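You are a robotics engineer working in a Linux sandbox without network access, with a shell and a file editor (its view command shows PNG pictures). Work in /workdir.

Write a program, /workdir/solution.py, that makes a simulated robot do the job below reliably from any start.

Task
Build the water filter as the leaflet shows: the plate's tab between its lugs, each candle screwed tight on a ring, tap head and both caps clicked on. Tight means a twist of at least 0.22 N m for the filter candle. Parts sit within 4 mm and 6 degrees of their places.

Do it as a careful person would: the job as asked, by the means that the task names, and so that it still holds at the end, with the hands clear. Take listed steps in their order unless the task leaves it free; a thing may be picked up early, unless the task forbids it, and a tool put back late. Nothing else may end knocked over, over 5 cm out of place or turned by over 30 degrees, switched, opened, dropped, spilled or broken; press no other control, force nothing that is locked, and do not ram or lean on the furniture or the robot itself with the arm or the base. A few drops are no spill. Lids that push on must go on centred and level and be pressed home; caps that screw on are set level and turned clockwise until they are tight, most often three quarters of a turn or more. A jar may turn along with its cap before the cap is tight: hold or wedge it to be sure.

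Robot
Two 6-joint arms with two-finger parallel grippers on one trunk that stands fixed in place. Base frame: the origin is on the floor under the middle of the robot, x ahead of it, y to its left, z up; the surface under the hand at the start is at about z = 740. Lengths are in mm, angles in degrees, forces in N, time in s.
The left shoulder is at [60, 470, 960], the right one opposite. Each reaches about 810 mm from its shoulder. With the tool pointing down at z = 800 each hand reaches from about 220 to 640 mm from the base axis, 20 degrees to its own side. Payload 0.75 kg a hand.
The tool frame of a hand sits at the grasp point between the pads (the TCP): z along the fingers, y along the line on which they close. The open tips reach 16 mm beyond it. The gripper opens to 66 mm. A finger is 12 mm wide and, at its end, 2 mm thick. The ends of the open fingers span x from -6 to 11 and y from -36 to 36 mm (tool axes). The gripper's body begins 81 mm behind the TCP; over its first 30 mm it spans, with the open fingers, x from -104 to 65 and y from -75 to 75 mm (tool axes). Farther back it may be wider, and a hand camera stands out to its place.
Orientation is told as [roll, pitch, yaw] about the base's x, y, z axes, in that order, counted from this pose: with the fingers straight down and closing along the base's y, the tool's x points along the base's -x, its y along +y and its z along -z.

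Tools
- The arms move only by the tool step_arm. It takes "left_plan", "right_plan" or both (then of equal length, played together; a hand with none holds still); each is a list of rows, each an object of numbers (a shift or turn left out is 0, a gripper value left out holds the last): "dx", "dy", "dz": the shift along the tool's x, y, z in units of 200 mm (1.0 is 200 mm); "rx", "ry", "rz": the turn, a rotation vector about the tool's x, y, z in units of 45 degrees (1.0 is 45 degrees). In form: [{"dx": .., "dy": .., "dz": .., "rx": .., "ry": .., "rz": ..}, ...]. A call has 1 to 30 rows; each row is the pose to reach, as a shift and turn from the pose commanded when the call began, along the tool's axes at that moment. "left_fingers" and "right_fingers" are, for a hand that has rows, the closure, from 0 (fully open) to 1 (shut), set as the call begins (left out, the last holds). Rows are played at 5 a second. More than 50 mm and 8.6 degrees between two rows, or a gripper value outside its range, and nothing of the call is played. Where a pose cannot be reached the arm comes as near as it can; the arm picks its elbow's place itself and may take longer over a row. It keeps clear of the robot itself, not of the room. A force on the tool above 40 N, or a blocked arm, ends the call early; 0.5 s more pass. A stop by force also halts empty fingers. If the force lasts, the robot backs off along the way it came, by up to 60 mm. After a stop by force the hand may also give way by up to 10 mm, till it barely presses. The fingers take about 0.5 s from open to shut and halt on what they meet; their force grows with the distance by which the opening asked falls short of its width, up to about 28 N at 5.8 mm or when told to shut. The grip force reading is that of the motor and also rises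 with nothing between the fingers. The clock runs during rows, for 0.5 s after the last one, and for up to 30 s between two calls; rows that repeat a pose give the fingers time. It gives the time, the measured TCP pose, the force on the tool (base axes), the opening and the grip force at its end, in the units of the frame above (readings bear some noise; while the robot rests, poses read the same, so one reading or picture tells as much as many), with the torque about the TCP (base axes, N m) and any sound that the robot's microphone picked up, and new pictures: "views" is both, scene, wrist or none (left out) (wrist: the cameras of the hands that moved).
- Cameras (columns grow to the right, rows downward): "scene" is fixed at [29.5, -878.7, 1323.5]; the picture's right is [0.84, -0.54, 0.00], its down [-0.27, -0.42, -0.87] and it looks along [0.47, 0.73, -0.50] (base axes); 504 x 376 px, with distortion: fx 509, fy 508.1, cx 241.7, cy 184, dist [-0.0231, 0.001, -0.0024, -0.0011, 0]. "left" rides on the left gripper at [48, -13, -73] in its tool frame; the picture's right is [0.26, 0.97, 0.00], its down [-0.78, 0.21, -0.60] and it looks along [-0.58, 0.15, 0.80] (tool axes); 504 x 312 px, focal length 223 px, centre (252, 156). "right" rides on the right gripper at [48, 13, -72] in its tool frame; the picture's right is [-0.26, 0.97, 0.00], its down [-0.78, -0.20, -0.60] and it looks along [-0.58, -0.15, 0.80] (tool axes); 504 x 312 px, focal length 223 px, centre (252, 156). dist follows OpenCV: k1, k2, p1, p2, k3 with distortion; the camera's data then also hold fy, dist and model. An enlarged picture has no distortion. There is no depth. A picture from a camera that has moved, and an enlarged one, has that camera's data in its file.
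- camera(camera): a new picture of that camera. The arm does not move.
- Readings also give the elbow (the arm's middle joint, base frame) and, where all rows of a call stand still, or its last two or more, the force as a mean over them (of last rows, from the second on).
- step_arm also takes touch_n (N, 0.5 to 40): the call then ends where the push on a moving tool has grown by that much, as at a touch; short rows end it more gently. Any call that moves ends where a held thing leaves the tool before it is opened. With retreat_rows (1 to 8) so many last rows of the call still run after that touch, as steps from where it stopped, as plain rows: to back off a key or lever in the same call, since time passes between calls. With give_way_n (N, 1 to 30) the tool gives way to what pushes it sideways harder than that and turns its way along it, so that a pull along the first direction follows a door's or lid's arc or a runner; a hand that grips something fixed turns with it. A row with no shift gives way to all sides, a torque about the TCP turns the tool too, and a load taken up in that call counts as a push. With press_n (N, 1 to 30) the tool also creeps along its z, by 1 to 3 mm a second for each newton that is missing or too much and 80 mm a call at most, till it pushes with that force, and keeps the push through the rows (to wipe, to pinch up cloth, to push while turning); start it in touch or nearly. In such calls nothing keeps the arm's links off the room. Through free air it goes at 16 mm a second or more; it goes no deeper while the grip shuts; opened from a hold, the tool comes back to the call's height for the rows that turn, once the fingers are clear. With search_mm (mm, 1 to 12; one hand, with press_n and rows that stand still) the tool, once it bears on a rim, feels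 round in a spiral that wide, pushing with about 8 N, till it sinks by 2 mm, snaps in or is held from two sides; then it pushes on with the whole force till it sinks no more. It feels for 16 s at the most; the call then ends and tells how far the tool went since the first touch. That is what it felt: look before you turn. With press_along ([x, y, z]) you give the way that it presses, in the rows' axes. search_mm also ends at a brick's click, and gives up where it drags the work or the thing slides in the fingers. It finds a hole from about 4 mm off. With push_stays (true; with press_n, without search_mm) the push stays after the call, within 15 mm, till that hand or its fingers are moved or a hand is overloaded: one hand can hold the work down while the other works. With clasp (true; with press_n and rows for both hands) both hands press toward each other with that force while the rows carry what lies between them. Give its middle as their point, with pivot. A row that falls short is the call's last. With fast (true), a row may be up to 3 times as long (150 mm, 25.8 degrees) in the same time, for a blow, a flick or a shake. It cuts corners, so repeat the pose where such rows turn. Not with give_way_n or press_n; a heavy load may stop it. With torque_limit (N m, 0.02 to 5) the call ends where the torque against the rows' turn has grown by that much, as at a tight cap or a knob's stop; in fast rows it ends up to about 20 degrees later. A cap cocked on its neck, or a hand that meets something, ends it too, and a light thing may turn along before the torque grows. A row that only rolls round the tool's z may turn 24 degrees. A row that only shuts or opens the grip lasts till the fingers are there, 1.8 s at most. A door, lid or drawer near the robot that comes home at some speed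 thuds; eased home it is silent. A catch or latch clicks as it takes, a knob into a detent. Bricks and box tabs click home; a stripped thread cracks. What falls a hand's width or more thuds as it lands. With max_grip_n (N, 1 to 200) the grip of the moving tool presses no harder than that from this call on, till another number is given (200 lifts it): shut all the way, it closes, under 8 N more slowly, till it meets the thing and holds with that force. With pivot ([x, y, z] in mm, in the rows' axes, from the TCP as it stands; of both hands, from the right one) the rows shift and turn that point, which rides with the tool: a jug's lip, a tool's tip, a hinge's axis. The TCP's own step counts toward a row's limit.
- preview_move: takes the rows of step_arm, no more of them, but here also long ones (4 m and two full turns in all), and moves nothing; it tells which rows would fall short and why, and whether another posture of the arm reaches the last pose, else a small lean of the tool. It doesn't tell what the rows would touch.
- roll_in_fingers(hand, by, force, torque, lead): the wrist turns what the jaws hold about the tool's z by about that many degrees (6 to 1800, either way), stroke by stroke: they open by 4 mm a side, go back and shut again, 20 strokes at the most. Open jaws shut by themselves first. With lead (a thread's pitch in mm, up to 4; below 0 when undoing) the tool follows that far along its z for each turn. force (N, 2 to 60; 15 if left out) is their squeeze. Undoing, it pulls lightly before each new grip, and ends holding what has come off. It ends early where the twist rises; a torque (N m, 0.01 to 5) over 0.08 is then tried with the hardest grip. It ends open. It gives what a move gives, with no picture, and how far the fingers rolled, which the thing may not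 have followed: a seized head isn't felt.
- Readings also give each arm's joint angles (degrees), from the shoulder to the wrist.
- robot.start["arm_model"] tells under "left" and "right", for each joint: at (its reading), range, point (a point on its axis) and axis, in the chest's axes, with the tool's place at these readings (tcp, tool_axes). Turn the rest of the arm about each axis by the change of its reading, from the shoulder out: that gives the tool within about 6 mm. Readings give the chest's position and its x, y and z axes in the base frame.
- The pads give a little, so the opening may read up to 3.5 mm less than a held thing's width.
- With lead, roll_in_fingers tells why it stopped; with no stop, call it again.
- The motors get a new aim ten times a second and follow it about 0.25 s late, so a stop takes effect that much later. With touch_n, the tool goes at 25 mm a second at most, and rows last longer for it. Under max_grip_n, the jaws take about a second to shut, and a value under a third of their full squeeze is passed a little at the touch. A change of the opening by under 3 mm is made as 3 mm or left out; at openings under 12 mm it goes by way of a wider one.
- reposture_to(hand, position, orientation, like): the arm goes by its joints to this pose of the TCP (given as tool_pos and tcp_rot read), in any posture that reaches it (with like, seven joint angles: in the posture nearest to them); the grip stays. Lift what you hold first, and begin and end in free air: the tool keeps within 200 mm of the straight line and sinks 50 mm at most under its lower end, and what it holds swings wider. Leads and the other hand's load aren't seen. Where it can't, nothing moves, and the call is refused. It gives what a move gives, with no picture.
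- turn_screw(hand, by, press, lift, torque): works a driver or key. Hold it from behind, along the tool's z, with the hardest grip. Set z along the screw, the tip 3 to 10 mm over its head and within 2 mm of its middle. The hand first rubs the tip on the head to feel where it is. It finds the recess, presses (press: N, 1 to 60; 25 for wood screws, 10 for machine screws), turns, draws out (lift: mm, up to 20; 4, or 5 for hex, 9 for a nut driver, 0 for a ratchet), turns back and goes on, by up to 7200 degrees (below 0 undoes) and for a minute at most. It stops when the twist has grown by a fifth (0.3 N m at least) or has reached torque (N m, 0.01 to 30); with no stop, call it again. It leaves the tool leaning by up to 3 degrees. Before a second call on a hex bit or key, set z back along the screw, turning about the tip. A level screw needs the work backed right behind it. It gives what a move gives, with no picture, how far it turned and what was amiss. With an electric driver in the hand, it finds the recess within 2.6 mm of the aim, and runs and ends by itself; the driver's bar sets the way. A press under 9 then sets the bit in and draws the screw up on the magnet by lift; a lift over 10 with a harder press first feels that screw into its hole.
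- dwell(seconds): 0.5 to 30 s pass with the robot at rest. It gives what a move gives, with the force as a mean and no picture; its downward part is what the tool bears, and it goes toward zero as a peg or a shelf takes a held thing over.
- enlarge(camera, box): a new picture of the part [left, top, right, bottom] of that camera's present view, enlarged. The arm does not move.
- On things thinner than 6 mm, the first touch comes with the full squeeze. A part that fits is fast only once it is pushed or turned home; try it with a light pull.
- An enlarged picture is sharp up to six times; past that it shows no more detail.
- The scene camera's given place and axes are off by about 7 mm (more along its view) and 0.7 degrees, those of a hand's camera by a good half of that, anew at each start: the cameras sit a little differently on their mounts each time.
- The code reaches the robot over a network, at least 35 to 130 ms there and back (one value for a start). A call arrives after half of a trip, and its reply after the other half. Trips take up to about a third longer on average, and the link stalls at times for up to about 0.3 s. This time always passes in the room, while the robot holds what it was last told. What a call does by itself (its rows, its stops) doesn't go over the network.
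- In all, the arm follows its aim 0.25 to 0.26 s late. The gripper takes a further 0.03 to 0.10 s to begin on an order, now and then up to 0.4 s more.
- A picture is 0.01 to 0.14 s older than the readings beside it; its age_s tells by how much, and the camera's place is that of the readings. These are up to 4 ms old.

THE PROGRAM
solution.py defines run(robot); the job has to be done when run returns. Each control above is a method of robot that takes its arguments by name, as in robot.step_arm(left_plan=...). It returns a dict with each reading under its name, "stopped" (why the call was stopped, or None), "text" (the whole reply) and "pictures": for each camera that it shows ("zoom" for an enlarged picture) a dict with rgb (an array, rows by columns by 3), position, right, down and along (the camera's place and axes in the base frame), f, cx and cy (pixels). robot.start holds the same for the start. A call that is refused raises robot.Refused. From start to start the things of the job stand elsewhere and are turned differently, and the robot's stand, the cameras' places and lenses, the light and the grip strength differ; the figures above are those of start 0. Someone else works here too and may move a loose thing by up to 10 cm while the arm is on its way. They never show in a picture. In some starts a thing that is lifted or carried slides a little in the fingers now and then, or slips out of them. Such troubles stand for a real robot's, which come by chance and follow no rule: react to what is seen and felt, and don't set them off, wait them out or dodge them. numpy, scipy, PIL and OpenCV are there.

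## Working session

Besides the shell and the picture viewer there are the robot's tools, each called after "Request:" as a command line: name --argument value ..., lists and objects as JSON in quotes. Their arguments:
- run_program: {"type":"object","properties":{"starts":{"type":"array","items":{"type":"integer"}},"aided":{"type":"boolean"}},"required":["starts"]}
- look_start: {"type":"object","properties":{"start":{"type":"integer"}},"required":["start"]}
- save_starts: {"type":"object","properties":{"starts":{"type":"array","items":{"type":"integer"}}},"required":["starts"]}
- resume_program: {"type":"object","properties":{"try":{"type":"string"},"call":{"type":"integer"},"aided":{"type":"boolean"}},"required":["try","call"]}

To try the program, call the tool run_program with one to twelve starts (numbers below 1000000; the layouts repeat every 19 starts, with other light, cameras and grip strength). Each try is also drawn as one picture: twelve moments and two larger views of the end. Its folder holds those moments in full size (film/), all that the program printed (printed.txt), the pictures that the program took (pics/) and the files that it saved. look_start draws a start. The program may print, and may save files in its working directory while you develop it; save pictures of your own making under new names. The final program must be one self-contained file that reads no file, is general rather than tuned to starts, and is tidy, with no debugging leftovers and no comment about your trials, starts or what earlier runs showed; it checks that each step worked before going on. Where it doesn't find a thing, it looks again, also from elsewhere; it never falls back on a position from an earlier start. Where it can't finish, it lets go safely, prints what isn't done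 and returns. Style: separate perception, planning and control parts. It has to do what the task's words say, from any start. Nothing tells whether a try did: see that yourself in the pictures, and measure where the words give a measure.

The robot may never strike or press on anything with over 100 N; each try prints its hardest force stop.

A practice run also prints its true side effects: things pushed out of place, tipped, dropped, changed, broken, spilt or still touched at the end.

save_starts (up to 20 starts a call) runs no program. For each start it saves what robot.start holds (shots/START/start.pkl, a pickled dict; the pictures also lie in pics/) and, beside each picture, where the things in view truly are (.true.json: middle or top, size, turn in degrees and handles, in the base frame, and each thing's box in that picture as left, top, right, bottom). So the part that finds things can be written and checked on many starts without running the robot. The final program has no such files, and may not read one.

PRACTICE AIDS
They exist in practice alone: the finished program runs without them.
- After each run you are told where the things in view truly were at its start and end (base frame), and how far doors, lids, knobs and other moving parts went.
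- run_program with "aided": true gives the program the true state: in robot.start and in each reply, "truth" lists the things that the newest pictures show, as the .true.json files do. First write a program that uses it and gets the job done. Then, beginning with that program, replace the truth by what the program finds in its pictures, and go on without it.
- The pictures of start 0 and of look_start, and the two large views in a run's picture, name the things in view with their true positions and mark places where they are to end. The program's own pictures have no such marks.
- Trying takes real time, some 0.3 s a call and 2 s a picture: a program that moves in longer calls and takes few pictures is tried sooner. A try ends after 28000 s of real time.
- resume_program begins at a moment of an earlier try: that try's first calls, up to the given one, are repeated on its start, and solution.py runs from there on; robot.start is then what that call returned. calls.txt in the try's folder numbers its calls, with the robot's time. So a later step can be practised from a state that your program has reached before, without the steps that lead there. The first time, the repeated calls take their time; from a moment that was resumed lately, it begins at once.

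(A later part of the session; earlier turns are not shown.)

Request:
run_program --starts '[60,61,62,63,65,66,67,68,69,70]' --aided true

```text
start 60: the program ran to its end; ended at 2129 s after 1277 calls; force stops 0; side effects: none; picture: runs/057_start60/film.png
truly, at the start (base frame, mm): filter tank middle [468.0, 66.0, 848.0], turned -92.0 degrees; candle plate middle [514.0, 270.0, 780.0], turned -92.0 degrees; sealing ring middle [378.0, -46.0, 762.0], turned -92.0 degrees; sealing ring middle [376.0, -116.0, 762.0], turned -92.0 degrees; sealing ring middle [374.0, -186.0, 762.0], turned -92.0 degrees; filter barrel middle [571.0, -178.0, 819.0], turned -5.0 degrees; filter lid middle [344.0, 485.0, 765.0], turned 175.0 degrees; strainer cup middle [558.0, 459.0, 773.0], turned 24.0 degrees; filter candle middle [546.0, -306.0, 803.0], turned -92.0 degrees; filter candle middle [451.0, -304.0, 803.0], turned -92.0 degrees; filter candle middle [371.0, -322.0, 776.0], turned -115.0 degrees; dust cap middle [327.0, 255.0, 760.0], turned -92.0 degrees; tap head middle [329.0, 165.0, 766.0], turned -92.0 degrees; vent cap middle [307.0, -79.0, 761.0], turned -92.0 degrees; black work board middle [437.0, 67.0, 754.0], turned -92.0 degrees; water filter leaflet middle [769.0, 259.0, 873.0], turned -90.0 degrees
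truly, at the end (base frame, mm): filter tank middle [412.0, -510.0, 836.0], turned -153.0 degrees; candle plate middle [426.0, -538.0, 944.0], turned -153.0 degrees; filter barrel middle [431.0, -546.0, 1000.0], turned 81.0 degrees; filter lid middle [432.0, -545.0, 1074.0], turned -72.0 degrees; strainer cup middle [432.0, -545.0, 1082.0], turned -119.0 degrees; filter candle middle [384.0, -543.0, 989.0], turned -130.0 degrees; filter candle middle [451.0, -587.0, 989.0], turned -164.0 degrees; filter candle middle [456.0, -507.0, 989.0], turned -45.0 degrees; dust cap middle [432.0, -545.0, 1101.0], turned 152.0 degrees; tap head middle [372.0, -430.0, 868.0], turned 114.0 degrees; vent cap middle [430.0, -546.0, 971.0], turned -172.0 degrees
While placing the tank: the right arm stopped: stopped in row 8 (right hand): the held thing left the tool; the commanded pose is now the measured one.
While fitting the dust cap: the dust cap is not where it was.
END 17

start 61: the program ran to its end; ended at 1906 s after 1139 calls; force stops 0; side effects: none; picture: runs/057_start61/film.png
truly, at the start (base frame, mm): filter tank middle [568.0, -44.0, 848.0], turned -89.0 degrees; candle plate middle [605.0, 162.0, 780.0], turned -89.0 degrees; sealing ring middle [482.0, -160.0, 762.0], turned -89.0 degrees; sealing ring middle [483.0, -230.0, 762.0], turned -89.0 degrees; sealing ring middle [484.0, -300.0, 762.0], turned -89.0 degrees; filter barrel middle [606.0, -247.0, 819.0], turned 88.0 degrees; filter lid middle [484.0, 356.0, 766.0], turned -91.0 degrees; strainer cup middle [651.0, 355.0, 773.0], turned -50.0 degrees; filter candle middle [660.0, -413.0, 803.0], turned -89.0 degrees; filter candle middle [570.0, -392.0, 776.0], turned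 -162.0 degrees; filter candle middle [470.0, -415.0, 803.0], turned -89.0 degrees; dust cap middle [438.0, 158.0, 760.0], turned -72.0 degrees; tap head middle [425.0, 50.0, 766.0], turned -89.0 degrees; vent cap middle [413.0, -195.0, 761.0], turned -89.0 degrees; black work board middle [536.0, -44.0, 754.0], turned -89.0 degrees
truly, at the end (base frame, mm): filter tank middle [439.0, -617.0, 836.0], turned 136.0 degrees; candle plate middle [420.0, -638.0, 944.0], turned 137.0 degrees; filter barrel middle [416.0, -644.0, 1000.0], turned 45.0 degrees; filter lid middle [416.0, -642.0, 1074.0], turned 69.0 degrees; strainer cup middle [417.0, -642.0, 1082.0], turned 173.0 degrees; filter candle middle [401.0, -600.0, 989.0], turned -170.0 degrees; filter candle middle [383.0, -678.0, 989.0], turned -40.0 degrees; dust cap middle [417.0, -642.0, 1101.0], turned 179.0 degrees; tap head middle [501.0, -552.0, 868.0], turned 78.0 degrees
END 17

start 62: the program ran to its end; ended at 806 s after 446 calls; force stops 0; side effects: none; picture: runs/057_start62/film.png
truly, at the start (base frame, mm): filter tank middle [521.0, -23.0, 848.0], turned -90.0 degrees; candle plate middle [560.0, 182.0, 780.0], turned -90.0 degrees; sealing ring middle [435.0, -139.0, 762.0], turned -90.0 degrees; sealing ring middle [436.0, -209.0, 762.0], turned -90.0 degrees; sealing ring middle [436.0, -279.0, 762.0], turned -90.0 degrees; filter barrel middle [571.0, -238.0, 819.0], turned -90.0 degrees; filter lid middle [445.0, 384.0, 766.0], turned 12.0 degrees; strainer cup middle [612.0, 336.0, 773.0], turned 158.0 degrees; filter candle middle [611.0, -393.0, 803.0], turned -90.0 degrees; filter candle middle [516.0, -393.0, 803.0], turned -90.0 degrees; filter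 candle middle [421.0, -394.0, 803.0], turned -90.0 degrees; dust cap middle [374.0, 161.0, 760.0], turned -90.0 degrees; tap head middle [379.0, 71.0, 766.0], turned -90.0 degrees; vent cap middle [365.0, -174.0, 761.0], turned -90.0 degrees; black work board middle [490.0, -24.0, 754.0], turned -90.0 degrees
truly, at the end (base frame, mm): filter tank middle [414.0, -608.0, 837.0], turned 168.0 degrees; candle plate middle [410.0, -638.0, 945.0], turned 169.0 degrees; sealing ring middle [435.0, -139.0, 762.0], turned -90.0 degrees; sealing ring middle [436.0, -209.0, 762.0], turned -90.0 degrees; sealing ring middle [436.0, -279.0, 762.0], turned -90.0 degrees; filter barrel middle [323.0, -839.0, 807.0], turned 160.0 degrees; filter lid middle [445.0, 384.0, 766.0], turned 12.0 degrees; strainer cup middle [612.0, 336.0, 773.0], turned 158.0 degrees; filter candle middle [360.0, -127.0, 803.0], turned -41.0 degrees; filter candle middle [360.0, -257.0, 803.0], turned -59.0 degrees; filter candle middle [421.0, -394.0, 803.0], turned -90.0 degrees; dust cap middle [374.0, 161.0, 760.0], turned -90.0 degrees; tap head middle [432.0, -521.0, 868.0], turned 123.0 degrees; vent cap middle [365.0, -174.0, 761.0], turned -90.0 degrees
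While fitting the vent cap: no arm can take the vent cap where it is.
While fitting the vent cap: no arm can take the vent cap where it is.
While fitting the vent cap: no arm can take the vent cap where it is.
While fitting the vent cap: no arm can take the vent cap where it is.
While fitting the vent cap: no arm can take the vent cap where it is.
While fitting the vent cap: no arm can take the vent cap where it is.
While fitting the vent cap: no arm can take the vent cap where it is.
While fitting the vent cap: no arm can take the vent cap where it is.
END 6

start 63: the program ran to its end; ended at 1976 s after 1151 calls; force stops 0; side effects: none; picture: runs/057_start63/film.png
truly, at the start (base frame, mm): filter tank middle [511.0, 59.0, 848.0], turned 87.0 degrees; candle plate middle [531.0, 260.0, 780.0], turned -93.0 degrees; sealing ring middle [390.0, -54.0, 762.0], turned -93.0 degrees; sealing ring middle [387.0, -124.0, 762.0], turned -93.0 degrees; sealing ring middle [384.0, -194.0, 762.0], turned -93.0 degrees; filter barrel middle [520.0, -160.0, 819.0], turned -93.0 degrees; filter lid middle [386.0, 392.0, 766.0], turned -93.0 degrees; strainer cup middle [528.0, 423.0, 773.0], turned -175.0 degrees; filter candle middle [553.0, -317.0, 803.0], turned -93.0 degrees; filter candle middle [465.0, -303.0, 776.0], turned -45.0 degrees; filter candle middle [363.0, -308.0, 803.0], turned -93.0 degrees; dust cap middle [344.0, 249.0, 760.0], turned -93.0 degrees; tap head middle [345.0, 158.0, 766.0], turned -93.0 degrees; vent cap middle [348.0, -73.0, 761.0], turned -92.0 degrees; black work board middle [450.0, 58.0, 754.0], turned -93.0 degrees
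truly, at the end (base frame, mm): filter tank middle [444.0, -513.0, 836.0], turned 30.0 degrees; candle plate middle [431.0, -487.0, 944.0], turned 29.0 degrees; filter barrel middle [427.0, -478.0, 1000.0], turned 127.0 degrees; filter lid middle [426.0, -479.0, 1074.0], turned 158.0 degrees; strainer cup middle [426.0, -480.0, 1082.0], turned 73.0 degrees; filter candle middle [404.0, -439.0, 989.0], turned -161.0 degrees; filter candle middle [403.0, -519.0, 989.0], turned -34.0 degrees; filter candle middle [473.0, -480.0, 989.0], turned -161.0 degrees; dust cap middle [426.0, -480.0, 1101.0], turned -174.0 degrees
While fitting the strainer: the strainer is not where it was.
END 17

start 65: the program ran to its end; ended at 2034 s after 1157 calls; force stops 0; side effects: none; picture: runs/057_start65/film.png
truly, at the start (base frame, mm): filter tank middle [475.0, -18.0, 848.0], turned -90.0 degrees; candle plate middle [514.0, 187.0, 780.0], turned -90.0 degrees; sealing ring middle [388.0, -133.0, 762.0], turned -90.0 degrees; sealing ring middle [389.0, -203.0, 762.0], turned -90.0 degrees; sealing ring middle [389.0, -273.0, 762.0], turned -90.0 degrees; filter barrel middle [548.0, -230.0, 819.0], turned 28.0 degrees; filter lid middle [340.0, 409.0, 764.0], turned -171.0 degrees; strainer cup middle [567.0, 344.0, 773.0], turned -36.0 degrees; filter candle middle [576.0, -383.0, 776.0], turned 111.0 degrees; filter candle middle [469.0, -388.0, 803.0], turned -90.0 degrees; filter candle middle [374.0, -388.0, 803.0], turned -90.0 degrees; dust cap middle [331.0, 154.0, 760.0], turned -54.0 degrees; tap head middle [333.0, 77.0, 766.0], turned -90.0 degrees; vent cap middle [318.0, -168.0, 761.0], turned -90.0 degrees; black work board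 middle [443.0, -18.0, 754.0], turned -90.0 degrees
truly, at the end (base frame, mm): filter tank middle [396.0, -601.0, 836.0], turned -169.0 degrees; candle plate middle [402.0, -632.0, 944.0], turned -169.0 degrees; filter barrel middle [404.0, -641.0, 1000.0], turned -29.0 degrees; filter lid middle [403.0, -640.0, 1074.0], turned -56.0 degrees; strainer cup middle [403.0, -640.0, 1082.0], turned -163.0 degrees; filter candle middle [439.0, -611.0, 989.0], turned -14.0 degrees; filter candle middle [412.0, -686.0, 989.0], turned -176.0 degrees; filter candle middle [360.0, -625.0, 989.0], turned -147.0 degrees; dust cap middle [403.0, -640.0, 1101.0], turned -146.0 degrees; tap head middle [379.0, -513.0, 868.0], turned 146.0 degrees; vent cap middle [404.0, -640.0, 971.0], turned -174.0 degrees
While fitting the vent cap: the vent cap is not between the fingers.
END 17

start 66: the program ran to its end; ended at 2048 s after 1141 calls; force stops 0; side effects: none; picture: runs/057_start66/film.png
truly, at the start (base frame, mm): filter tank middle [482.0, 33.0, 848.0], turned -87.0 degrees; candle plate middle [511.0, 240.0, 780.0], turned -87.0 degrees; sealing ring middle [401.0, -86.0, 762.0], turned -87.0 degrees; sealing ring middle [405.0, -156.0, 762.0], turned -87.0 degrees; sealing ring middle [408.0, -226.0, 762.0], turned -87.0 degrees; filter barrel middle [600.0, -166.0, 819.0], turned 170.0 degrees; filter lid middle [354.0, 357.0, 766.0], turned -87.0 degrees; strainer cup middle [506.0, 441.0, 773.0], turned -44.0 degrees; filter candle middle [571.0, -348.0, 776.0], turned 90.0 degrees; filter candle middle [494.0, -337.0, 803.0], turned -87.0 degrees; filter candle middle [399.0, -342.0, 803.0], turned -87.0 degrees; dust cap middle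 [326.0, 210.0, 760.0], turned -87.0 degrees; tap head middle [336.0, 120.0, 766.0], turned -87.0 degrees; vent cap middle [333.0, -125.0, 761.0], turned -87.0 degrees; black work board middle [450.0, 31.0, 754.0], turned -87.0 degrees
truly, at the end (base frame, mm): filter tank middle [416.0, -548.0, 836.0], turned -170.0 degrees; candle plate middle [420.0, -576.0, 944.0], turned -170.0 degrees; filter barrel middle [421.0, -585.0, 1000.0], turned 170.0 degrees; filter lid middle [420.0, -584.0, 1074.0], turned 163.0 degrees; strainer cup middle [421.0, -584.0, 1082.0], turned -161.0 degrees; filter candle middle [457.0, -556.0, 989.0], turned -33.0 degrees; filter candle middle [379.0, -569.0, 989.0], turned -70.0 degrees; filter candle middle [429.0, -631.0, 989.0], turned -175.0 degrees; dust cap middle [421.0, -584.0, 1101.0], turned -178.0 degrees; tap head middle [401.0, -459.0, 868.0], turned 148.0 degrees; vent cap middle [422.0, -585.0, 971.0], turned -168.0 degrees
END 17

start 67: the program ran to its end; ended at 2065 s after 1258 calls; force stops 0; side effects: none; picture: runs/057_start67/film.png
truly, at the start (base frame, mm): filter tank middle [594.0, 90.0, 848.0], turned -90.0 degrees; candle plate middle [633.0, 295.0, 780.0], turned -90.0 degrees; sealing ring middle [508.0, -25.0, 762.0], turned -90.0 degrees; sealing ring middle [508.0, -95.0, 762.0], turned -90.0 degrees; sealing ring middle [509.0, -165.0, 762.0], turned -90.0 degrees; filter barrel middle [656.0, -135.0, 819.0], turned 158.0 degrees; filter lid middle [465.0, 507.0, 766.0], turned 163.0 degrees; strainer cup middle [685.0, 507.0, 773.0], turned 39.0 degrees; filter candle middle [684.0, -280.0, 803.0], turned -90.0 degrees; filter candle middle [596.0, -296.0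, 776.0], turned 76.0 degrees; filter candle middle [494.0, -280.0, 803.0], turned -90.0 degrees; dust cap middle [447.0, 274.0, 760.0], turned -90.0 degrees; tap head middle [452.0, 184.0, 766.0], turned -90.0 degrees; vent cap middle [438.0, -61.0, 761.0], turned -90.0 degrees
truly, at the end (base frame, mm): filter tank middle [454.0, -471.0, 836.0], turned 153.0 degrees; candle plate middle [440.0, -499.0, 944.0], turned 153.0 degrees; filter barrel middle [436.0, -507.0, 1000.0], turned -30.0 degrees; filter lid middle [437.0, -507.0, 1074.0], turned 45.0 degrees; strainer cup middle [439.0, -506.0, 1082.0], turned -62.0 degrees; filter candle middle [415.0, -548.0, 989.0], turned -170.0 degrees; filter candle middle [411.0, -469.0, 989.0], turned 26.0 degrees; dust cap middle [439.0, -506.0, 1101.0], turned -159.0 degrees; tap head middle [494.0, -391.0, 869.0], turned 108.0 degrees
While placing the tank: the right arm stopped: stopped in row 8 (right hand): the held thing left the tool; the commanded pose is now the measured one.
END 17

start 68: the program ran to its end; ended at 1976 s after 1157 calls; force stops 0; side effects: none; picture: runs/057_start68/film.png
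truly, at the start (base frame, mm): filter tank middle [487.0, 12.0, 848.0], turned -88.0 degrees; candle plate middle [521.0, 218.0, 780.0], turned -88.0 degrees; sealing ring middle [404.0, -105.0, 762.0], turned -88.0 degrees; sealing ring middle [406.0, -175.0, 762.0], turned -88.0 degrees; sealing ring middle [408.0, -245.0, 762.0], turned -88.0 degrees; filter barrel middle [568.0, -195.0, 819.0], turned -110.0 degrees; filter lid middle [366.0, 339.0, 766.0], turned -88.0 degrees; strainer cup middle [532.0, 415.0, 773.0], turned -57.0 degrees; filter candle middle [586.0, -355.0, 803.0], turned -88.0 degrees; filter candle middle [497.0, -344.0, 776.0], turned 0.0 degrees; filter candle middle [396.0, -361.0, 803.0], turned -88.0 degrees; dust cap middle [335.0, 193.0, 760.0], turned -88.0 degrees; tap head middle [343.0, 103.0, 766.0], turned -88.0 degrees; vent cap middle [335.0, -142.0, 761.0], turned -88.0 degrees; black work board middle [456.0, 11.0, 754.0], turned -88.0 degrees
truly, at the end (base frame, mm): filter tank middle [398.0, -563.0, 836.0], turned -163.0 degrees; candle plate middle [406.0, -592.0, 944.0], turned -163.0 degrees; filter barrel middle [408.0, -600.0, 1000.0], turned -178.0 degrees; filter lid middle [408.0, -600.0, 1074.0], turned 165.0 degrees; strainer cup middle [409.0, -600.0, 1082.0], turned 162.0 degrees; filter candle middle [440.0, -567.0, 989.0], turned -124.0 degrees; filter candle middle [422.0, -644.0, 989.0], turned -175.0 degrees; filter candle middle [364.0, -590.0, 989.0], turned -139.0 degrees; dust cap middle [409.0, -600.0, 1101.0], turned 170.0 degrees; tap head middle [373.0, -478.0, 868.0], turned 156.0 degrees; vent cap middle [409.0, -600.0, 971.0], turned -53.0 degrees
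END 17

start 69: the program ran to its end; ended at 2057 s after 1186 calls; force stops 0; side effects: none; picture: runs/057_start69/film.png
truly, at the start (base frame, mm): filter tank middle [536.0, -10.0, 848.0], turned -88.0 degrees; candle plate middle [570.0, 196.0, 780.0], turned -88.0 degrees; sealing ring middle [453.0, -127.0, 762.0], turned -88.0 degrees; sealing ring middle [455.0, -197.0, 762.0], turned -88.0 degrees; sealing ring middle [456.0, -267.0, 762.0], turned -88.0 degrees; filter barrel middle [574.0, -249.0, 819.0], turned 1.0 degrees; filter lid middle [401.0, 404.0, 766.0], turned 177.0 degrees; strainer cup middle [631.0, 361.0, 773.0], turned -143.0 degrees; filter candle middle [635.0, -377.0, 803.0], turned -88.0 degrees; filter candle middle [537.0, -397.0, 776.0], turned 149.0 degrees; filter candle middle [459.0, -382.0, 776.0], turned 85.0 degrees; dust cap middle [384.0, 171.0, 760.0], turned -88.0 degrees; tap head middle [392.0, 81.0, 766.0], turned -88.0 degrees; vent cap middle [397.0, -146.0, 761.0], turned 18.0 degrees; black work board middle [504.0, -10.0, 754.0], turned -88.0 degrees
truly, at the end (base frame, mm): filter tank middle [388.0, -576.0, 836.0], turned 174.0 degrees; candle plate middle [385.0, -608.0, 944.0], turned 175.0 degrees; filter barrel middle [384.0, -617.0, 1000.0], turned -101.0 degrees; filter lid middle [384.0, -617.0, 1074.0], turned 114.0 degrees; strainer cup middle [385.0, -619.0, 1082.0], turned 74.0 degrees; filter candle middle [426.0, -597.0, 989.0], turned -163.0 degrees; filter candle middle [380.0, -663.0, 989.0], turned -34.0 degrees; filter candle middle [346.0, -590.0, 989.0], turned -121.0 degrees; dust cap middle [385.0, -619.0, 1101.0], turned 164.0 degrees; tap head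 middle [397.0, -487.0, 868.0], turned 130.0 degrees
While placing the tank: the candle is not where it was.
END 17

start 70: the program ran to its end; ended at 1936 s after 1100 calls; force stops 0; side effects: none; picture: runs/057_start70/film.png
truly, at the start (base frame, mm): filter tank middle [468.0, -69.0, 848.0], turned -91.0 degrees; candle plate middle [511.0, 136.0, 780.0], turned -91.0 degrees; sealing ring middle [379.0, -182.0, 762.0], turned -91.0 degrees; sealing ring middle [378.0, -252.0, 762.0], turned -91.0 degrees; sealing ring middle [377.0, -322.0, 762.0], turned -91.0 degrees; filter barrel middle [531.0, -261.0, 819.0], turned -87.0 degrees; filter lid middle [363.0, 263.0, 766.0], turned -91.0 degrees; strainer cup middle [499.0, 323.0, 773.0], turned -55.0 degrees; filter candle middle [550.0, -440.0, 803.0], turned -91.0 degrees; filter candle middle [455.0, -438.0, 803.0], turned -91.0 degrees; filter candle middle [360.0, -437.0, 803.0], turned -91.0 degrees; dust cap middle [325.0, 119.0, 760.0], turned -91.0 degrees; tap head middle [328.0, 29.0, 766.0], turned -91.0 degrees; vent cap middle [289.0, -221.0, 761.0], turned 57.0 degrees; black work board middle [436.0, -68.0, 754.0], turned -91.0 degrees
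truly, at the end (base frame, mm): filter tank middle [366.0, -644.0, 836.0], turned -172.0 degrees; candle plate middle [370.0, -674.0, 944.0], turned -172.0 degrees; filter barrel middle [372.0, -683.0, 1000.0], turned -51.0 degrees; filter lid middle [370.0, -683.0, 1074.0], turned 84.0 degrees; strainer cup middle [369.0, -683.0, 1082.0], turned 166.0 degrees; filter candle middle [329.0, -666.0, 989.0], turned -135.0 degrees; filter candle middle [408.0, -655.0, 989.0], turned -61.0 degrees; filter candle middle [378.0, -729.0, 989.0], turned -165.0 degrees; dust cap middle [369.0, -683.0, 1101.0], turned 173.0 degrees; tap head middle [353.0, -556.0, 868.0], turned 128.0 degrees; vent cap middle [372.0, -683.0, 971.0], turned -24.0 degrees
END 17
```

```bash
cd /workdir; wc -l src2/*.py; ls runs | tail -15; grep OFFS runs/057_*/log.txt | tail -60
```

```text
   203 src2/arm.py
    78 src2/calib.py
    25 src2/dev.py
   128 src2/devlog.py
    80 src2/exp1.py
    37 src2/exp2.py
    15 src2/exp3.py
   207 src2/find.py
    41 src2/fing.py
   169 src2/geom.py
    35 src2/harness.py
   134 src2/haul.py
   168 src2/job.py
    64 src2/kin.py
   232 src2/move.py
    90 src2/parts.py
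   267 src2/plan.py
   307 src2/room.py
   356 src2/shapes.py
   125 src2/watch.py
   355 src2/work.py
  3116 total
054_start57
054_start58
054_start64
055_start47
056_start55
057_start60
057_start61
057_start62
057_start63
057_start65
057_start66
057_start67
057_start68
057_start69
057_start70
runs/057_start60/log.txt:OFFS plat(-1.4 -0.4 y1) | believed plate (-1.2 -0.7 y0.9)
runs/057_start60/log.txt:OFFS plat(0.4 -1.4 y2) | believed plate (-0.8 -0.8 y0.9)
runs/057_start60/log.txt:OFFS plat(-1.8 1.4 y-2) cand(-0.4 0.5) cand(-1.5 2.0) cand(-2.8 0.6) | believed plate (-2.8 -0.2 y-0.9)
runs/057_start60/log.txt:OFFS plat(-1.4 -0.2 y-0) cand(-1.8 0.1) cand(-1.1 0.6) cand(-1.9 0.2) | believed plate (-2.8 -0.2 y-0.9)
runs/057_start60/log.txt:OFFS plat(-2.3 0.2 y-0) cand(-1.8 0.1) cand(-2.4 0.2) cand(-1.9 0.2) | believed plate (-2.8 -0.2 y-0.9)
runs/057_start60/log.txt:OFFS plat(-2.3 0.2 y-0) barr(-2.8 -0.6) lid(-2.4 -1.9) stra(-2.4 -1.9) cand(-1.8 0.1) cand(-2.4 0.2) cand(-2.4 -0.7) | believed plate (-2.4 0.0 y-0.1)
runs/057_start61/log.txt:OFFS plat(0.6 -0.8 y-0) | believed plate (-0.1 -0.8 y0.0)
runs/057_start61/log.txt:OFFS plat(-1.4 -0.5 y-0) | believed plate (0.1 -0.4 y-0.0)
runs/057_start61/log.txt:OFFS plat(0.0 -1.6 y-0) cand(0.0 -1.4) cand(-0.3 -2.1) cand(0.0 -0.9) | believed plate (-1.6 -0.5 y-1.2)
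runs/057_start61/log.txt:OFFS plat(0.7 -1.1 y1) cand(0.7 -0.7) cand(1.1 -2.1) cand(2.2 -0.3) | believed plate (-1.6 -0.5 y-1.2)
runs/057_start61/log.txt:OFFS plat(0.7 -1.1 y1) cand(0.7 -0.7) cand(1.1 -2.1) cand(2.2 -0.3) | believed plate (-1.6 -0.5 y-1.2)
runs/057_start61/log.txt:OFFS plat(0.7 -1.1 y1) barr(2.5 -2.2) lid(3.9 -0.8) stra(4.6 -1.5) cand(0.7 -0.7) cand(1.1 -2.1) | believed plate (-1.6 -0.5 y-1.2)
runs/057_start62/log.txt:OFFS plat(-1.1 -2.5 y1) | believed plate (-0.5 -2.2 y0.2)
runs/057_start63/log.txt:OFFS plat(0.4 0.4 y0) | believed plate (0.8 1.4 y-0.2)
runs/057_start63/log.txt:OFFS plat(-1.0 0.2 y-1) | believed plate (0.6 1.4 y-0.3)
runs/057_start63/log.txt:OFFS plat(-1.3 1.7 y-2) cand(-1.1 2.9) cand(-1.8 1.0) cand(0.3 0.9) | believed plate (1.1 3.0 y-1.5)
runs/057_start63/log.txt:OFFS plat(0.4 0.4 y0) cand(1.0 0.5) cand(-0.0 -0.0) cand(0.7 -0.5) | believed plate (1.1 3.0 y-1.5)
runs/057_start63/log.txt:OFFS plat(0.4 0.4 y0) cand(1.0 0.5) cand(-0.0 -0.0) cand(0.7 -0.5) | believed plate (1.1 2.9 y-1.5)
runs/057_start63/log.txt:OFFS plat(0.0 1.9 y-1) barr(-0.9 2.8) lid(-0.5 1.4) stra(0.3 0.9) cand(-0.2 2.4) cand(-0.4 1.3) cand(0.8 1.8) | believed plate (1.0 3.1 y-1.3)
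runs/057_start65/log.txt:OFFS plat(-1.5 -0.2 y-0) | believed plate (-1.8 -0.1 y-0.6)
runs/057_start65/log.txt:OFFS plat(-2.5 0.0 y-0) | believed plate (-1.7 -0.3 y-0.6)
runs/057_start65/log.txt:OFFS plat(-1.4 1.0 y-1) cand(-2.9 0.5) cand(-2.4 1.5) cand(-0.8 -0.1) | believed plate (-1.7 0.7 y-1.4)
runs/057_start65/log.txt:OFFS plat(-2.5 0.0 y-0) cand(-2.1 -0.7) cand(-1.6 0.3) cand(-1.8 0.1) | believed plate (-1.7 0.7 y-1.4)
runs/057_start65/log.txt:OFFS plat(-2.5 0.0 y-0) cand(-3.1 -0.5) cand(-2.6 0.5) cand(-1.8 0.1) | believed plate (-1.7 0.7 y-1.4)
runs/057_start65/log.txt:OFFS plat(-2.5 0.0 y-0) barr(-2.9 -0.2) lid(-1.7 0.6) stra(-1.7 0.6) cand(-3.1 -0.5) cand(-2.6 0.5) cand(-1.8 0.1) | believed plate (-2.0 -0.0 y-0.9)
runs/057_start66/log.txt:OFFS plat(0.8 0.9 y0) | believed plate (0.3 1.1 y-0.3)
runs/057_start66/log.txt:OFFS plat(1.4 -1.4 y1) | believed plate (0.5 1.1 y-0.4)
runs/057_start66/log.txt:OFFS plat(1.8 0.9 y-1) cand(-0.1 0.8) cand(2.6 -0.1) cand(1.1 2.4) | believed plate (1.2 -0.1 y-1.5)
runs/057_start66/log.txt:OFFS plat(-0.2 1.3 y-1) cand(-0.1 0.8) cand(0.8 1.2) cand(0.9 1.4) | believed plate (1.2 -0.1 y-1.5)
runs/057_start66/log.txt:OFFS plat(0.8 1.1 y-1) cand(-0.1 0.8) cand(0.6 0.2) cand(-0.1 1.6) | believed plate (1.2 -0.1 y-1.5)
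runs/057_start66/log.txt:OFFS plat(0.8 0.9 y0) barr(0.6 1.5) lid(1.8 2.3) stra(1.6 1.3) cand(-0.1 0.8) cand(0.6 0.2) cand(-0.1 1.6) | believed plate (0.7 0.5 y-1.5)
runs/057_start67/log.txt:OFFS plat(-0.0 0.3 y-0) | believed plate (-0.0 -0.0 y0.6)
runs/057_start67/log.txt:OFFS plat(-2.7 -1.0 y-0) | believed plate (0.1 -0.0 y0.5)
runs/057_start67/log.txt:OFFS plat(-1.8 1.3 y-1) cand(-2.0 3.4) cand(-1.5 1.2) cand(-3.6 1.2) | believed plate (-0.3 0.8 y-2.2)
runs/057_start67/log.txt:OFFS plat(-2.3 -0.1 y-1) cand(-2.4 -0.2) cand(-1.9 -0.2) cand(-2.7 -0.5) | believed plate (-0.3 0.8 y-2.2)
runs/057_start67/log.txt:OFFS plat(-2.3 -0.2 y0) cand(-2.9 0.7) cand(-1.9 -0.2) cand(-2.7 -0.5) | believed plate (-0.4 0.8 y-2.2)
runs/057_start67/log.txt:OFFS plat(-2.3 -0.2 y0) barr(-2.3 -0.3) lid(-1.9 -1.2) stra(-0.1 -2.5) cand(-2.8 -0.6) | believed plate (-0.2 0.8 y-2.2)
runs/057_start68/log.txt:OFFS plat(0.9 0.2 y0) | believed plate (1.1 0.9 y-0.2)
runs/057_start68/log.txt:OFFS plat(1.6 -1.2 y1) | believed plate (1.4 0.9 y-0.1)
runs/057_start68/log.txt:OFFS plat(-2.3 0.3 y-1) cand(-3.7 -0.5) cand(-2.5 1.3) cand(-1.3 -0.4) | believed plate (-1.5 0.5 y-1.3)
runs/057_start68/log.txt:OFFS plat(-1.0 0.8 y0) cand(-1.2 0.8) cand(-0.6 0.7) cand(-1.0 0.6) | believed plate (-1.5 0.5 y-1.3)
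runs/057_start68/log.txt:OFFS plat(-1.0 0.8 y0) cand(-1.2 0.8) cand(-0.6 0.7) cand(-1.0 0.6) | believed plate (-1.5 0.5 y-1.3)
runs/057_start68/log.txt:OFFS plat(-1.0 0.8 y0) barr(-0.4 1.3) lid(-0.4 1.3) stra(-0.7 0.3) cand(-1.2 0.8) cand(-0.6 0.7) cand(-1.0 0.6) | believed plate (-0.4 0.9 y-0.2)
runs/057_start69/log.txt:OFFS plat(-0.0 -1.0 y0) | believed plate (-0.5 -0.5 y-0.3)
runs/057_start69/log.txt:OFFS plat(0.1 -2.2 y1) | believed plate (-0.2 -0.5 y-0.4)
runs/057_start69/log.txt:OFFS plat(-3.1 -0.4 y0) cand(-2.9 -1.2) cand(-2.6 -0.0) cand(-2.3 -0.4) | believed plate (-1.8 -1.2 y-0.6)
runs/057_start69/log.txt:OFFS plat(-3.1 -0.5 y1) cand(-2.0 -0.1) cand(-2.5 -1.0) cand(-3.4 0.5) | believed plate (-1.8 -1.2 y-0.6)
runs/057_start69/log.txt:OFFS plat(-3.1 -0.5 y1) cand(-2.0 -0.1) cand(-3.5 -1.1) cand(-3.4 0.5) | believed plate (-1.8 -1.2 y-0.6)
runs/057_start69/log.txt:OFFS plat(-3.1 -0.5 y1) barr(-3.3 -0.3) lid(-3.3 -0.3) stra(-5.2 -1.5) cand(-2.0 -0.1) cand(-3.5 -1.1) cand(-3.4 0.5) | believed plate (-1.8 -1.1 y-0.6)
runs/057_start70/log.txt:OFFS plat(-1.2 0.7 y-0) | believed plate (-0.1 0.9 y-0.1)
runs/057_start70/log.txt:OFFS plat(-1.4 -0.1 y-1) | believed plate (-0.2 0.9 y-0.0)
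runs/057_start70/log.txt:OFFS plat(-1.2 0.4 y-1) cand(-0.7 -0.3) cand(-1.8 -0.2) cand(-1.8 0.9) | believed plate (0.3 1.9 y-2.1)
runs/057_start70/log.txt:OFFS plat(-2.2 0.4 y0) cand(-1.7 -0.1) cand(-0.7 0.6) cand(-1.0 -0.2) | believed plate (0.3 1.9 y-2.1)
runs/057_start70/log.txt:OFFS plat(-1.2 0.2 y0) cand(-1.7 -0.1) cand(-1.8 -0.2) cand(-1.9 -0.1) | believed plate (0.3 1.9 y-2.1)
runs/057_start70/log.txt:OFFS plat(-1.2 0.2 y0) barr(-1.6 -0.5) lid(-1.3 1.5) stra(-1.1 2.5) cand(-1.7 -0.1) cand(-1.8 -0.2) cand(-1.9 -0.1) | believed plate (-0.7 0.9 y-0.7)
```

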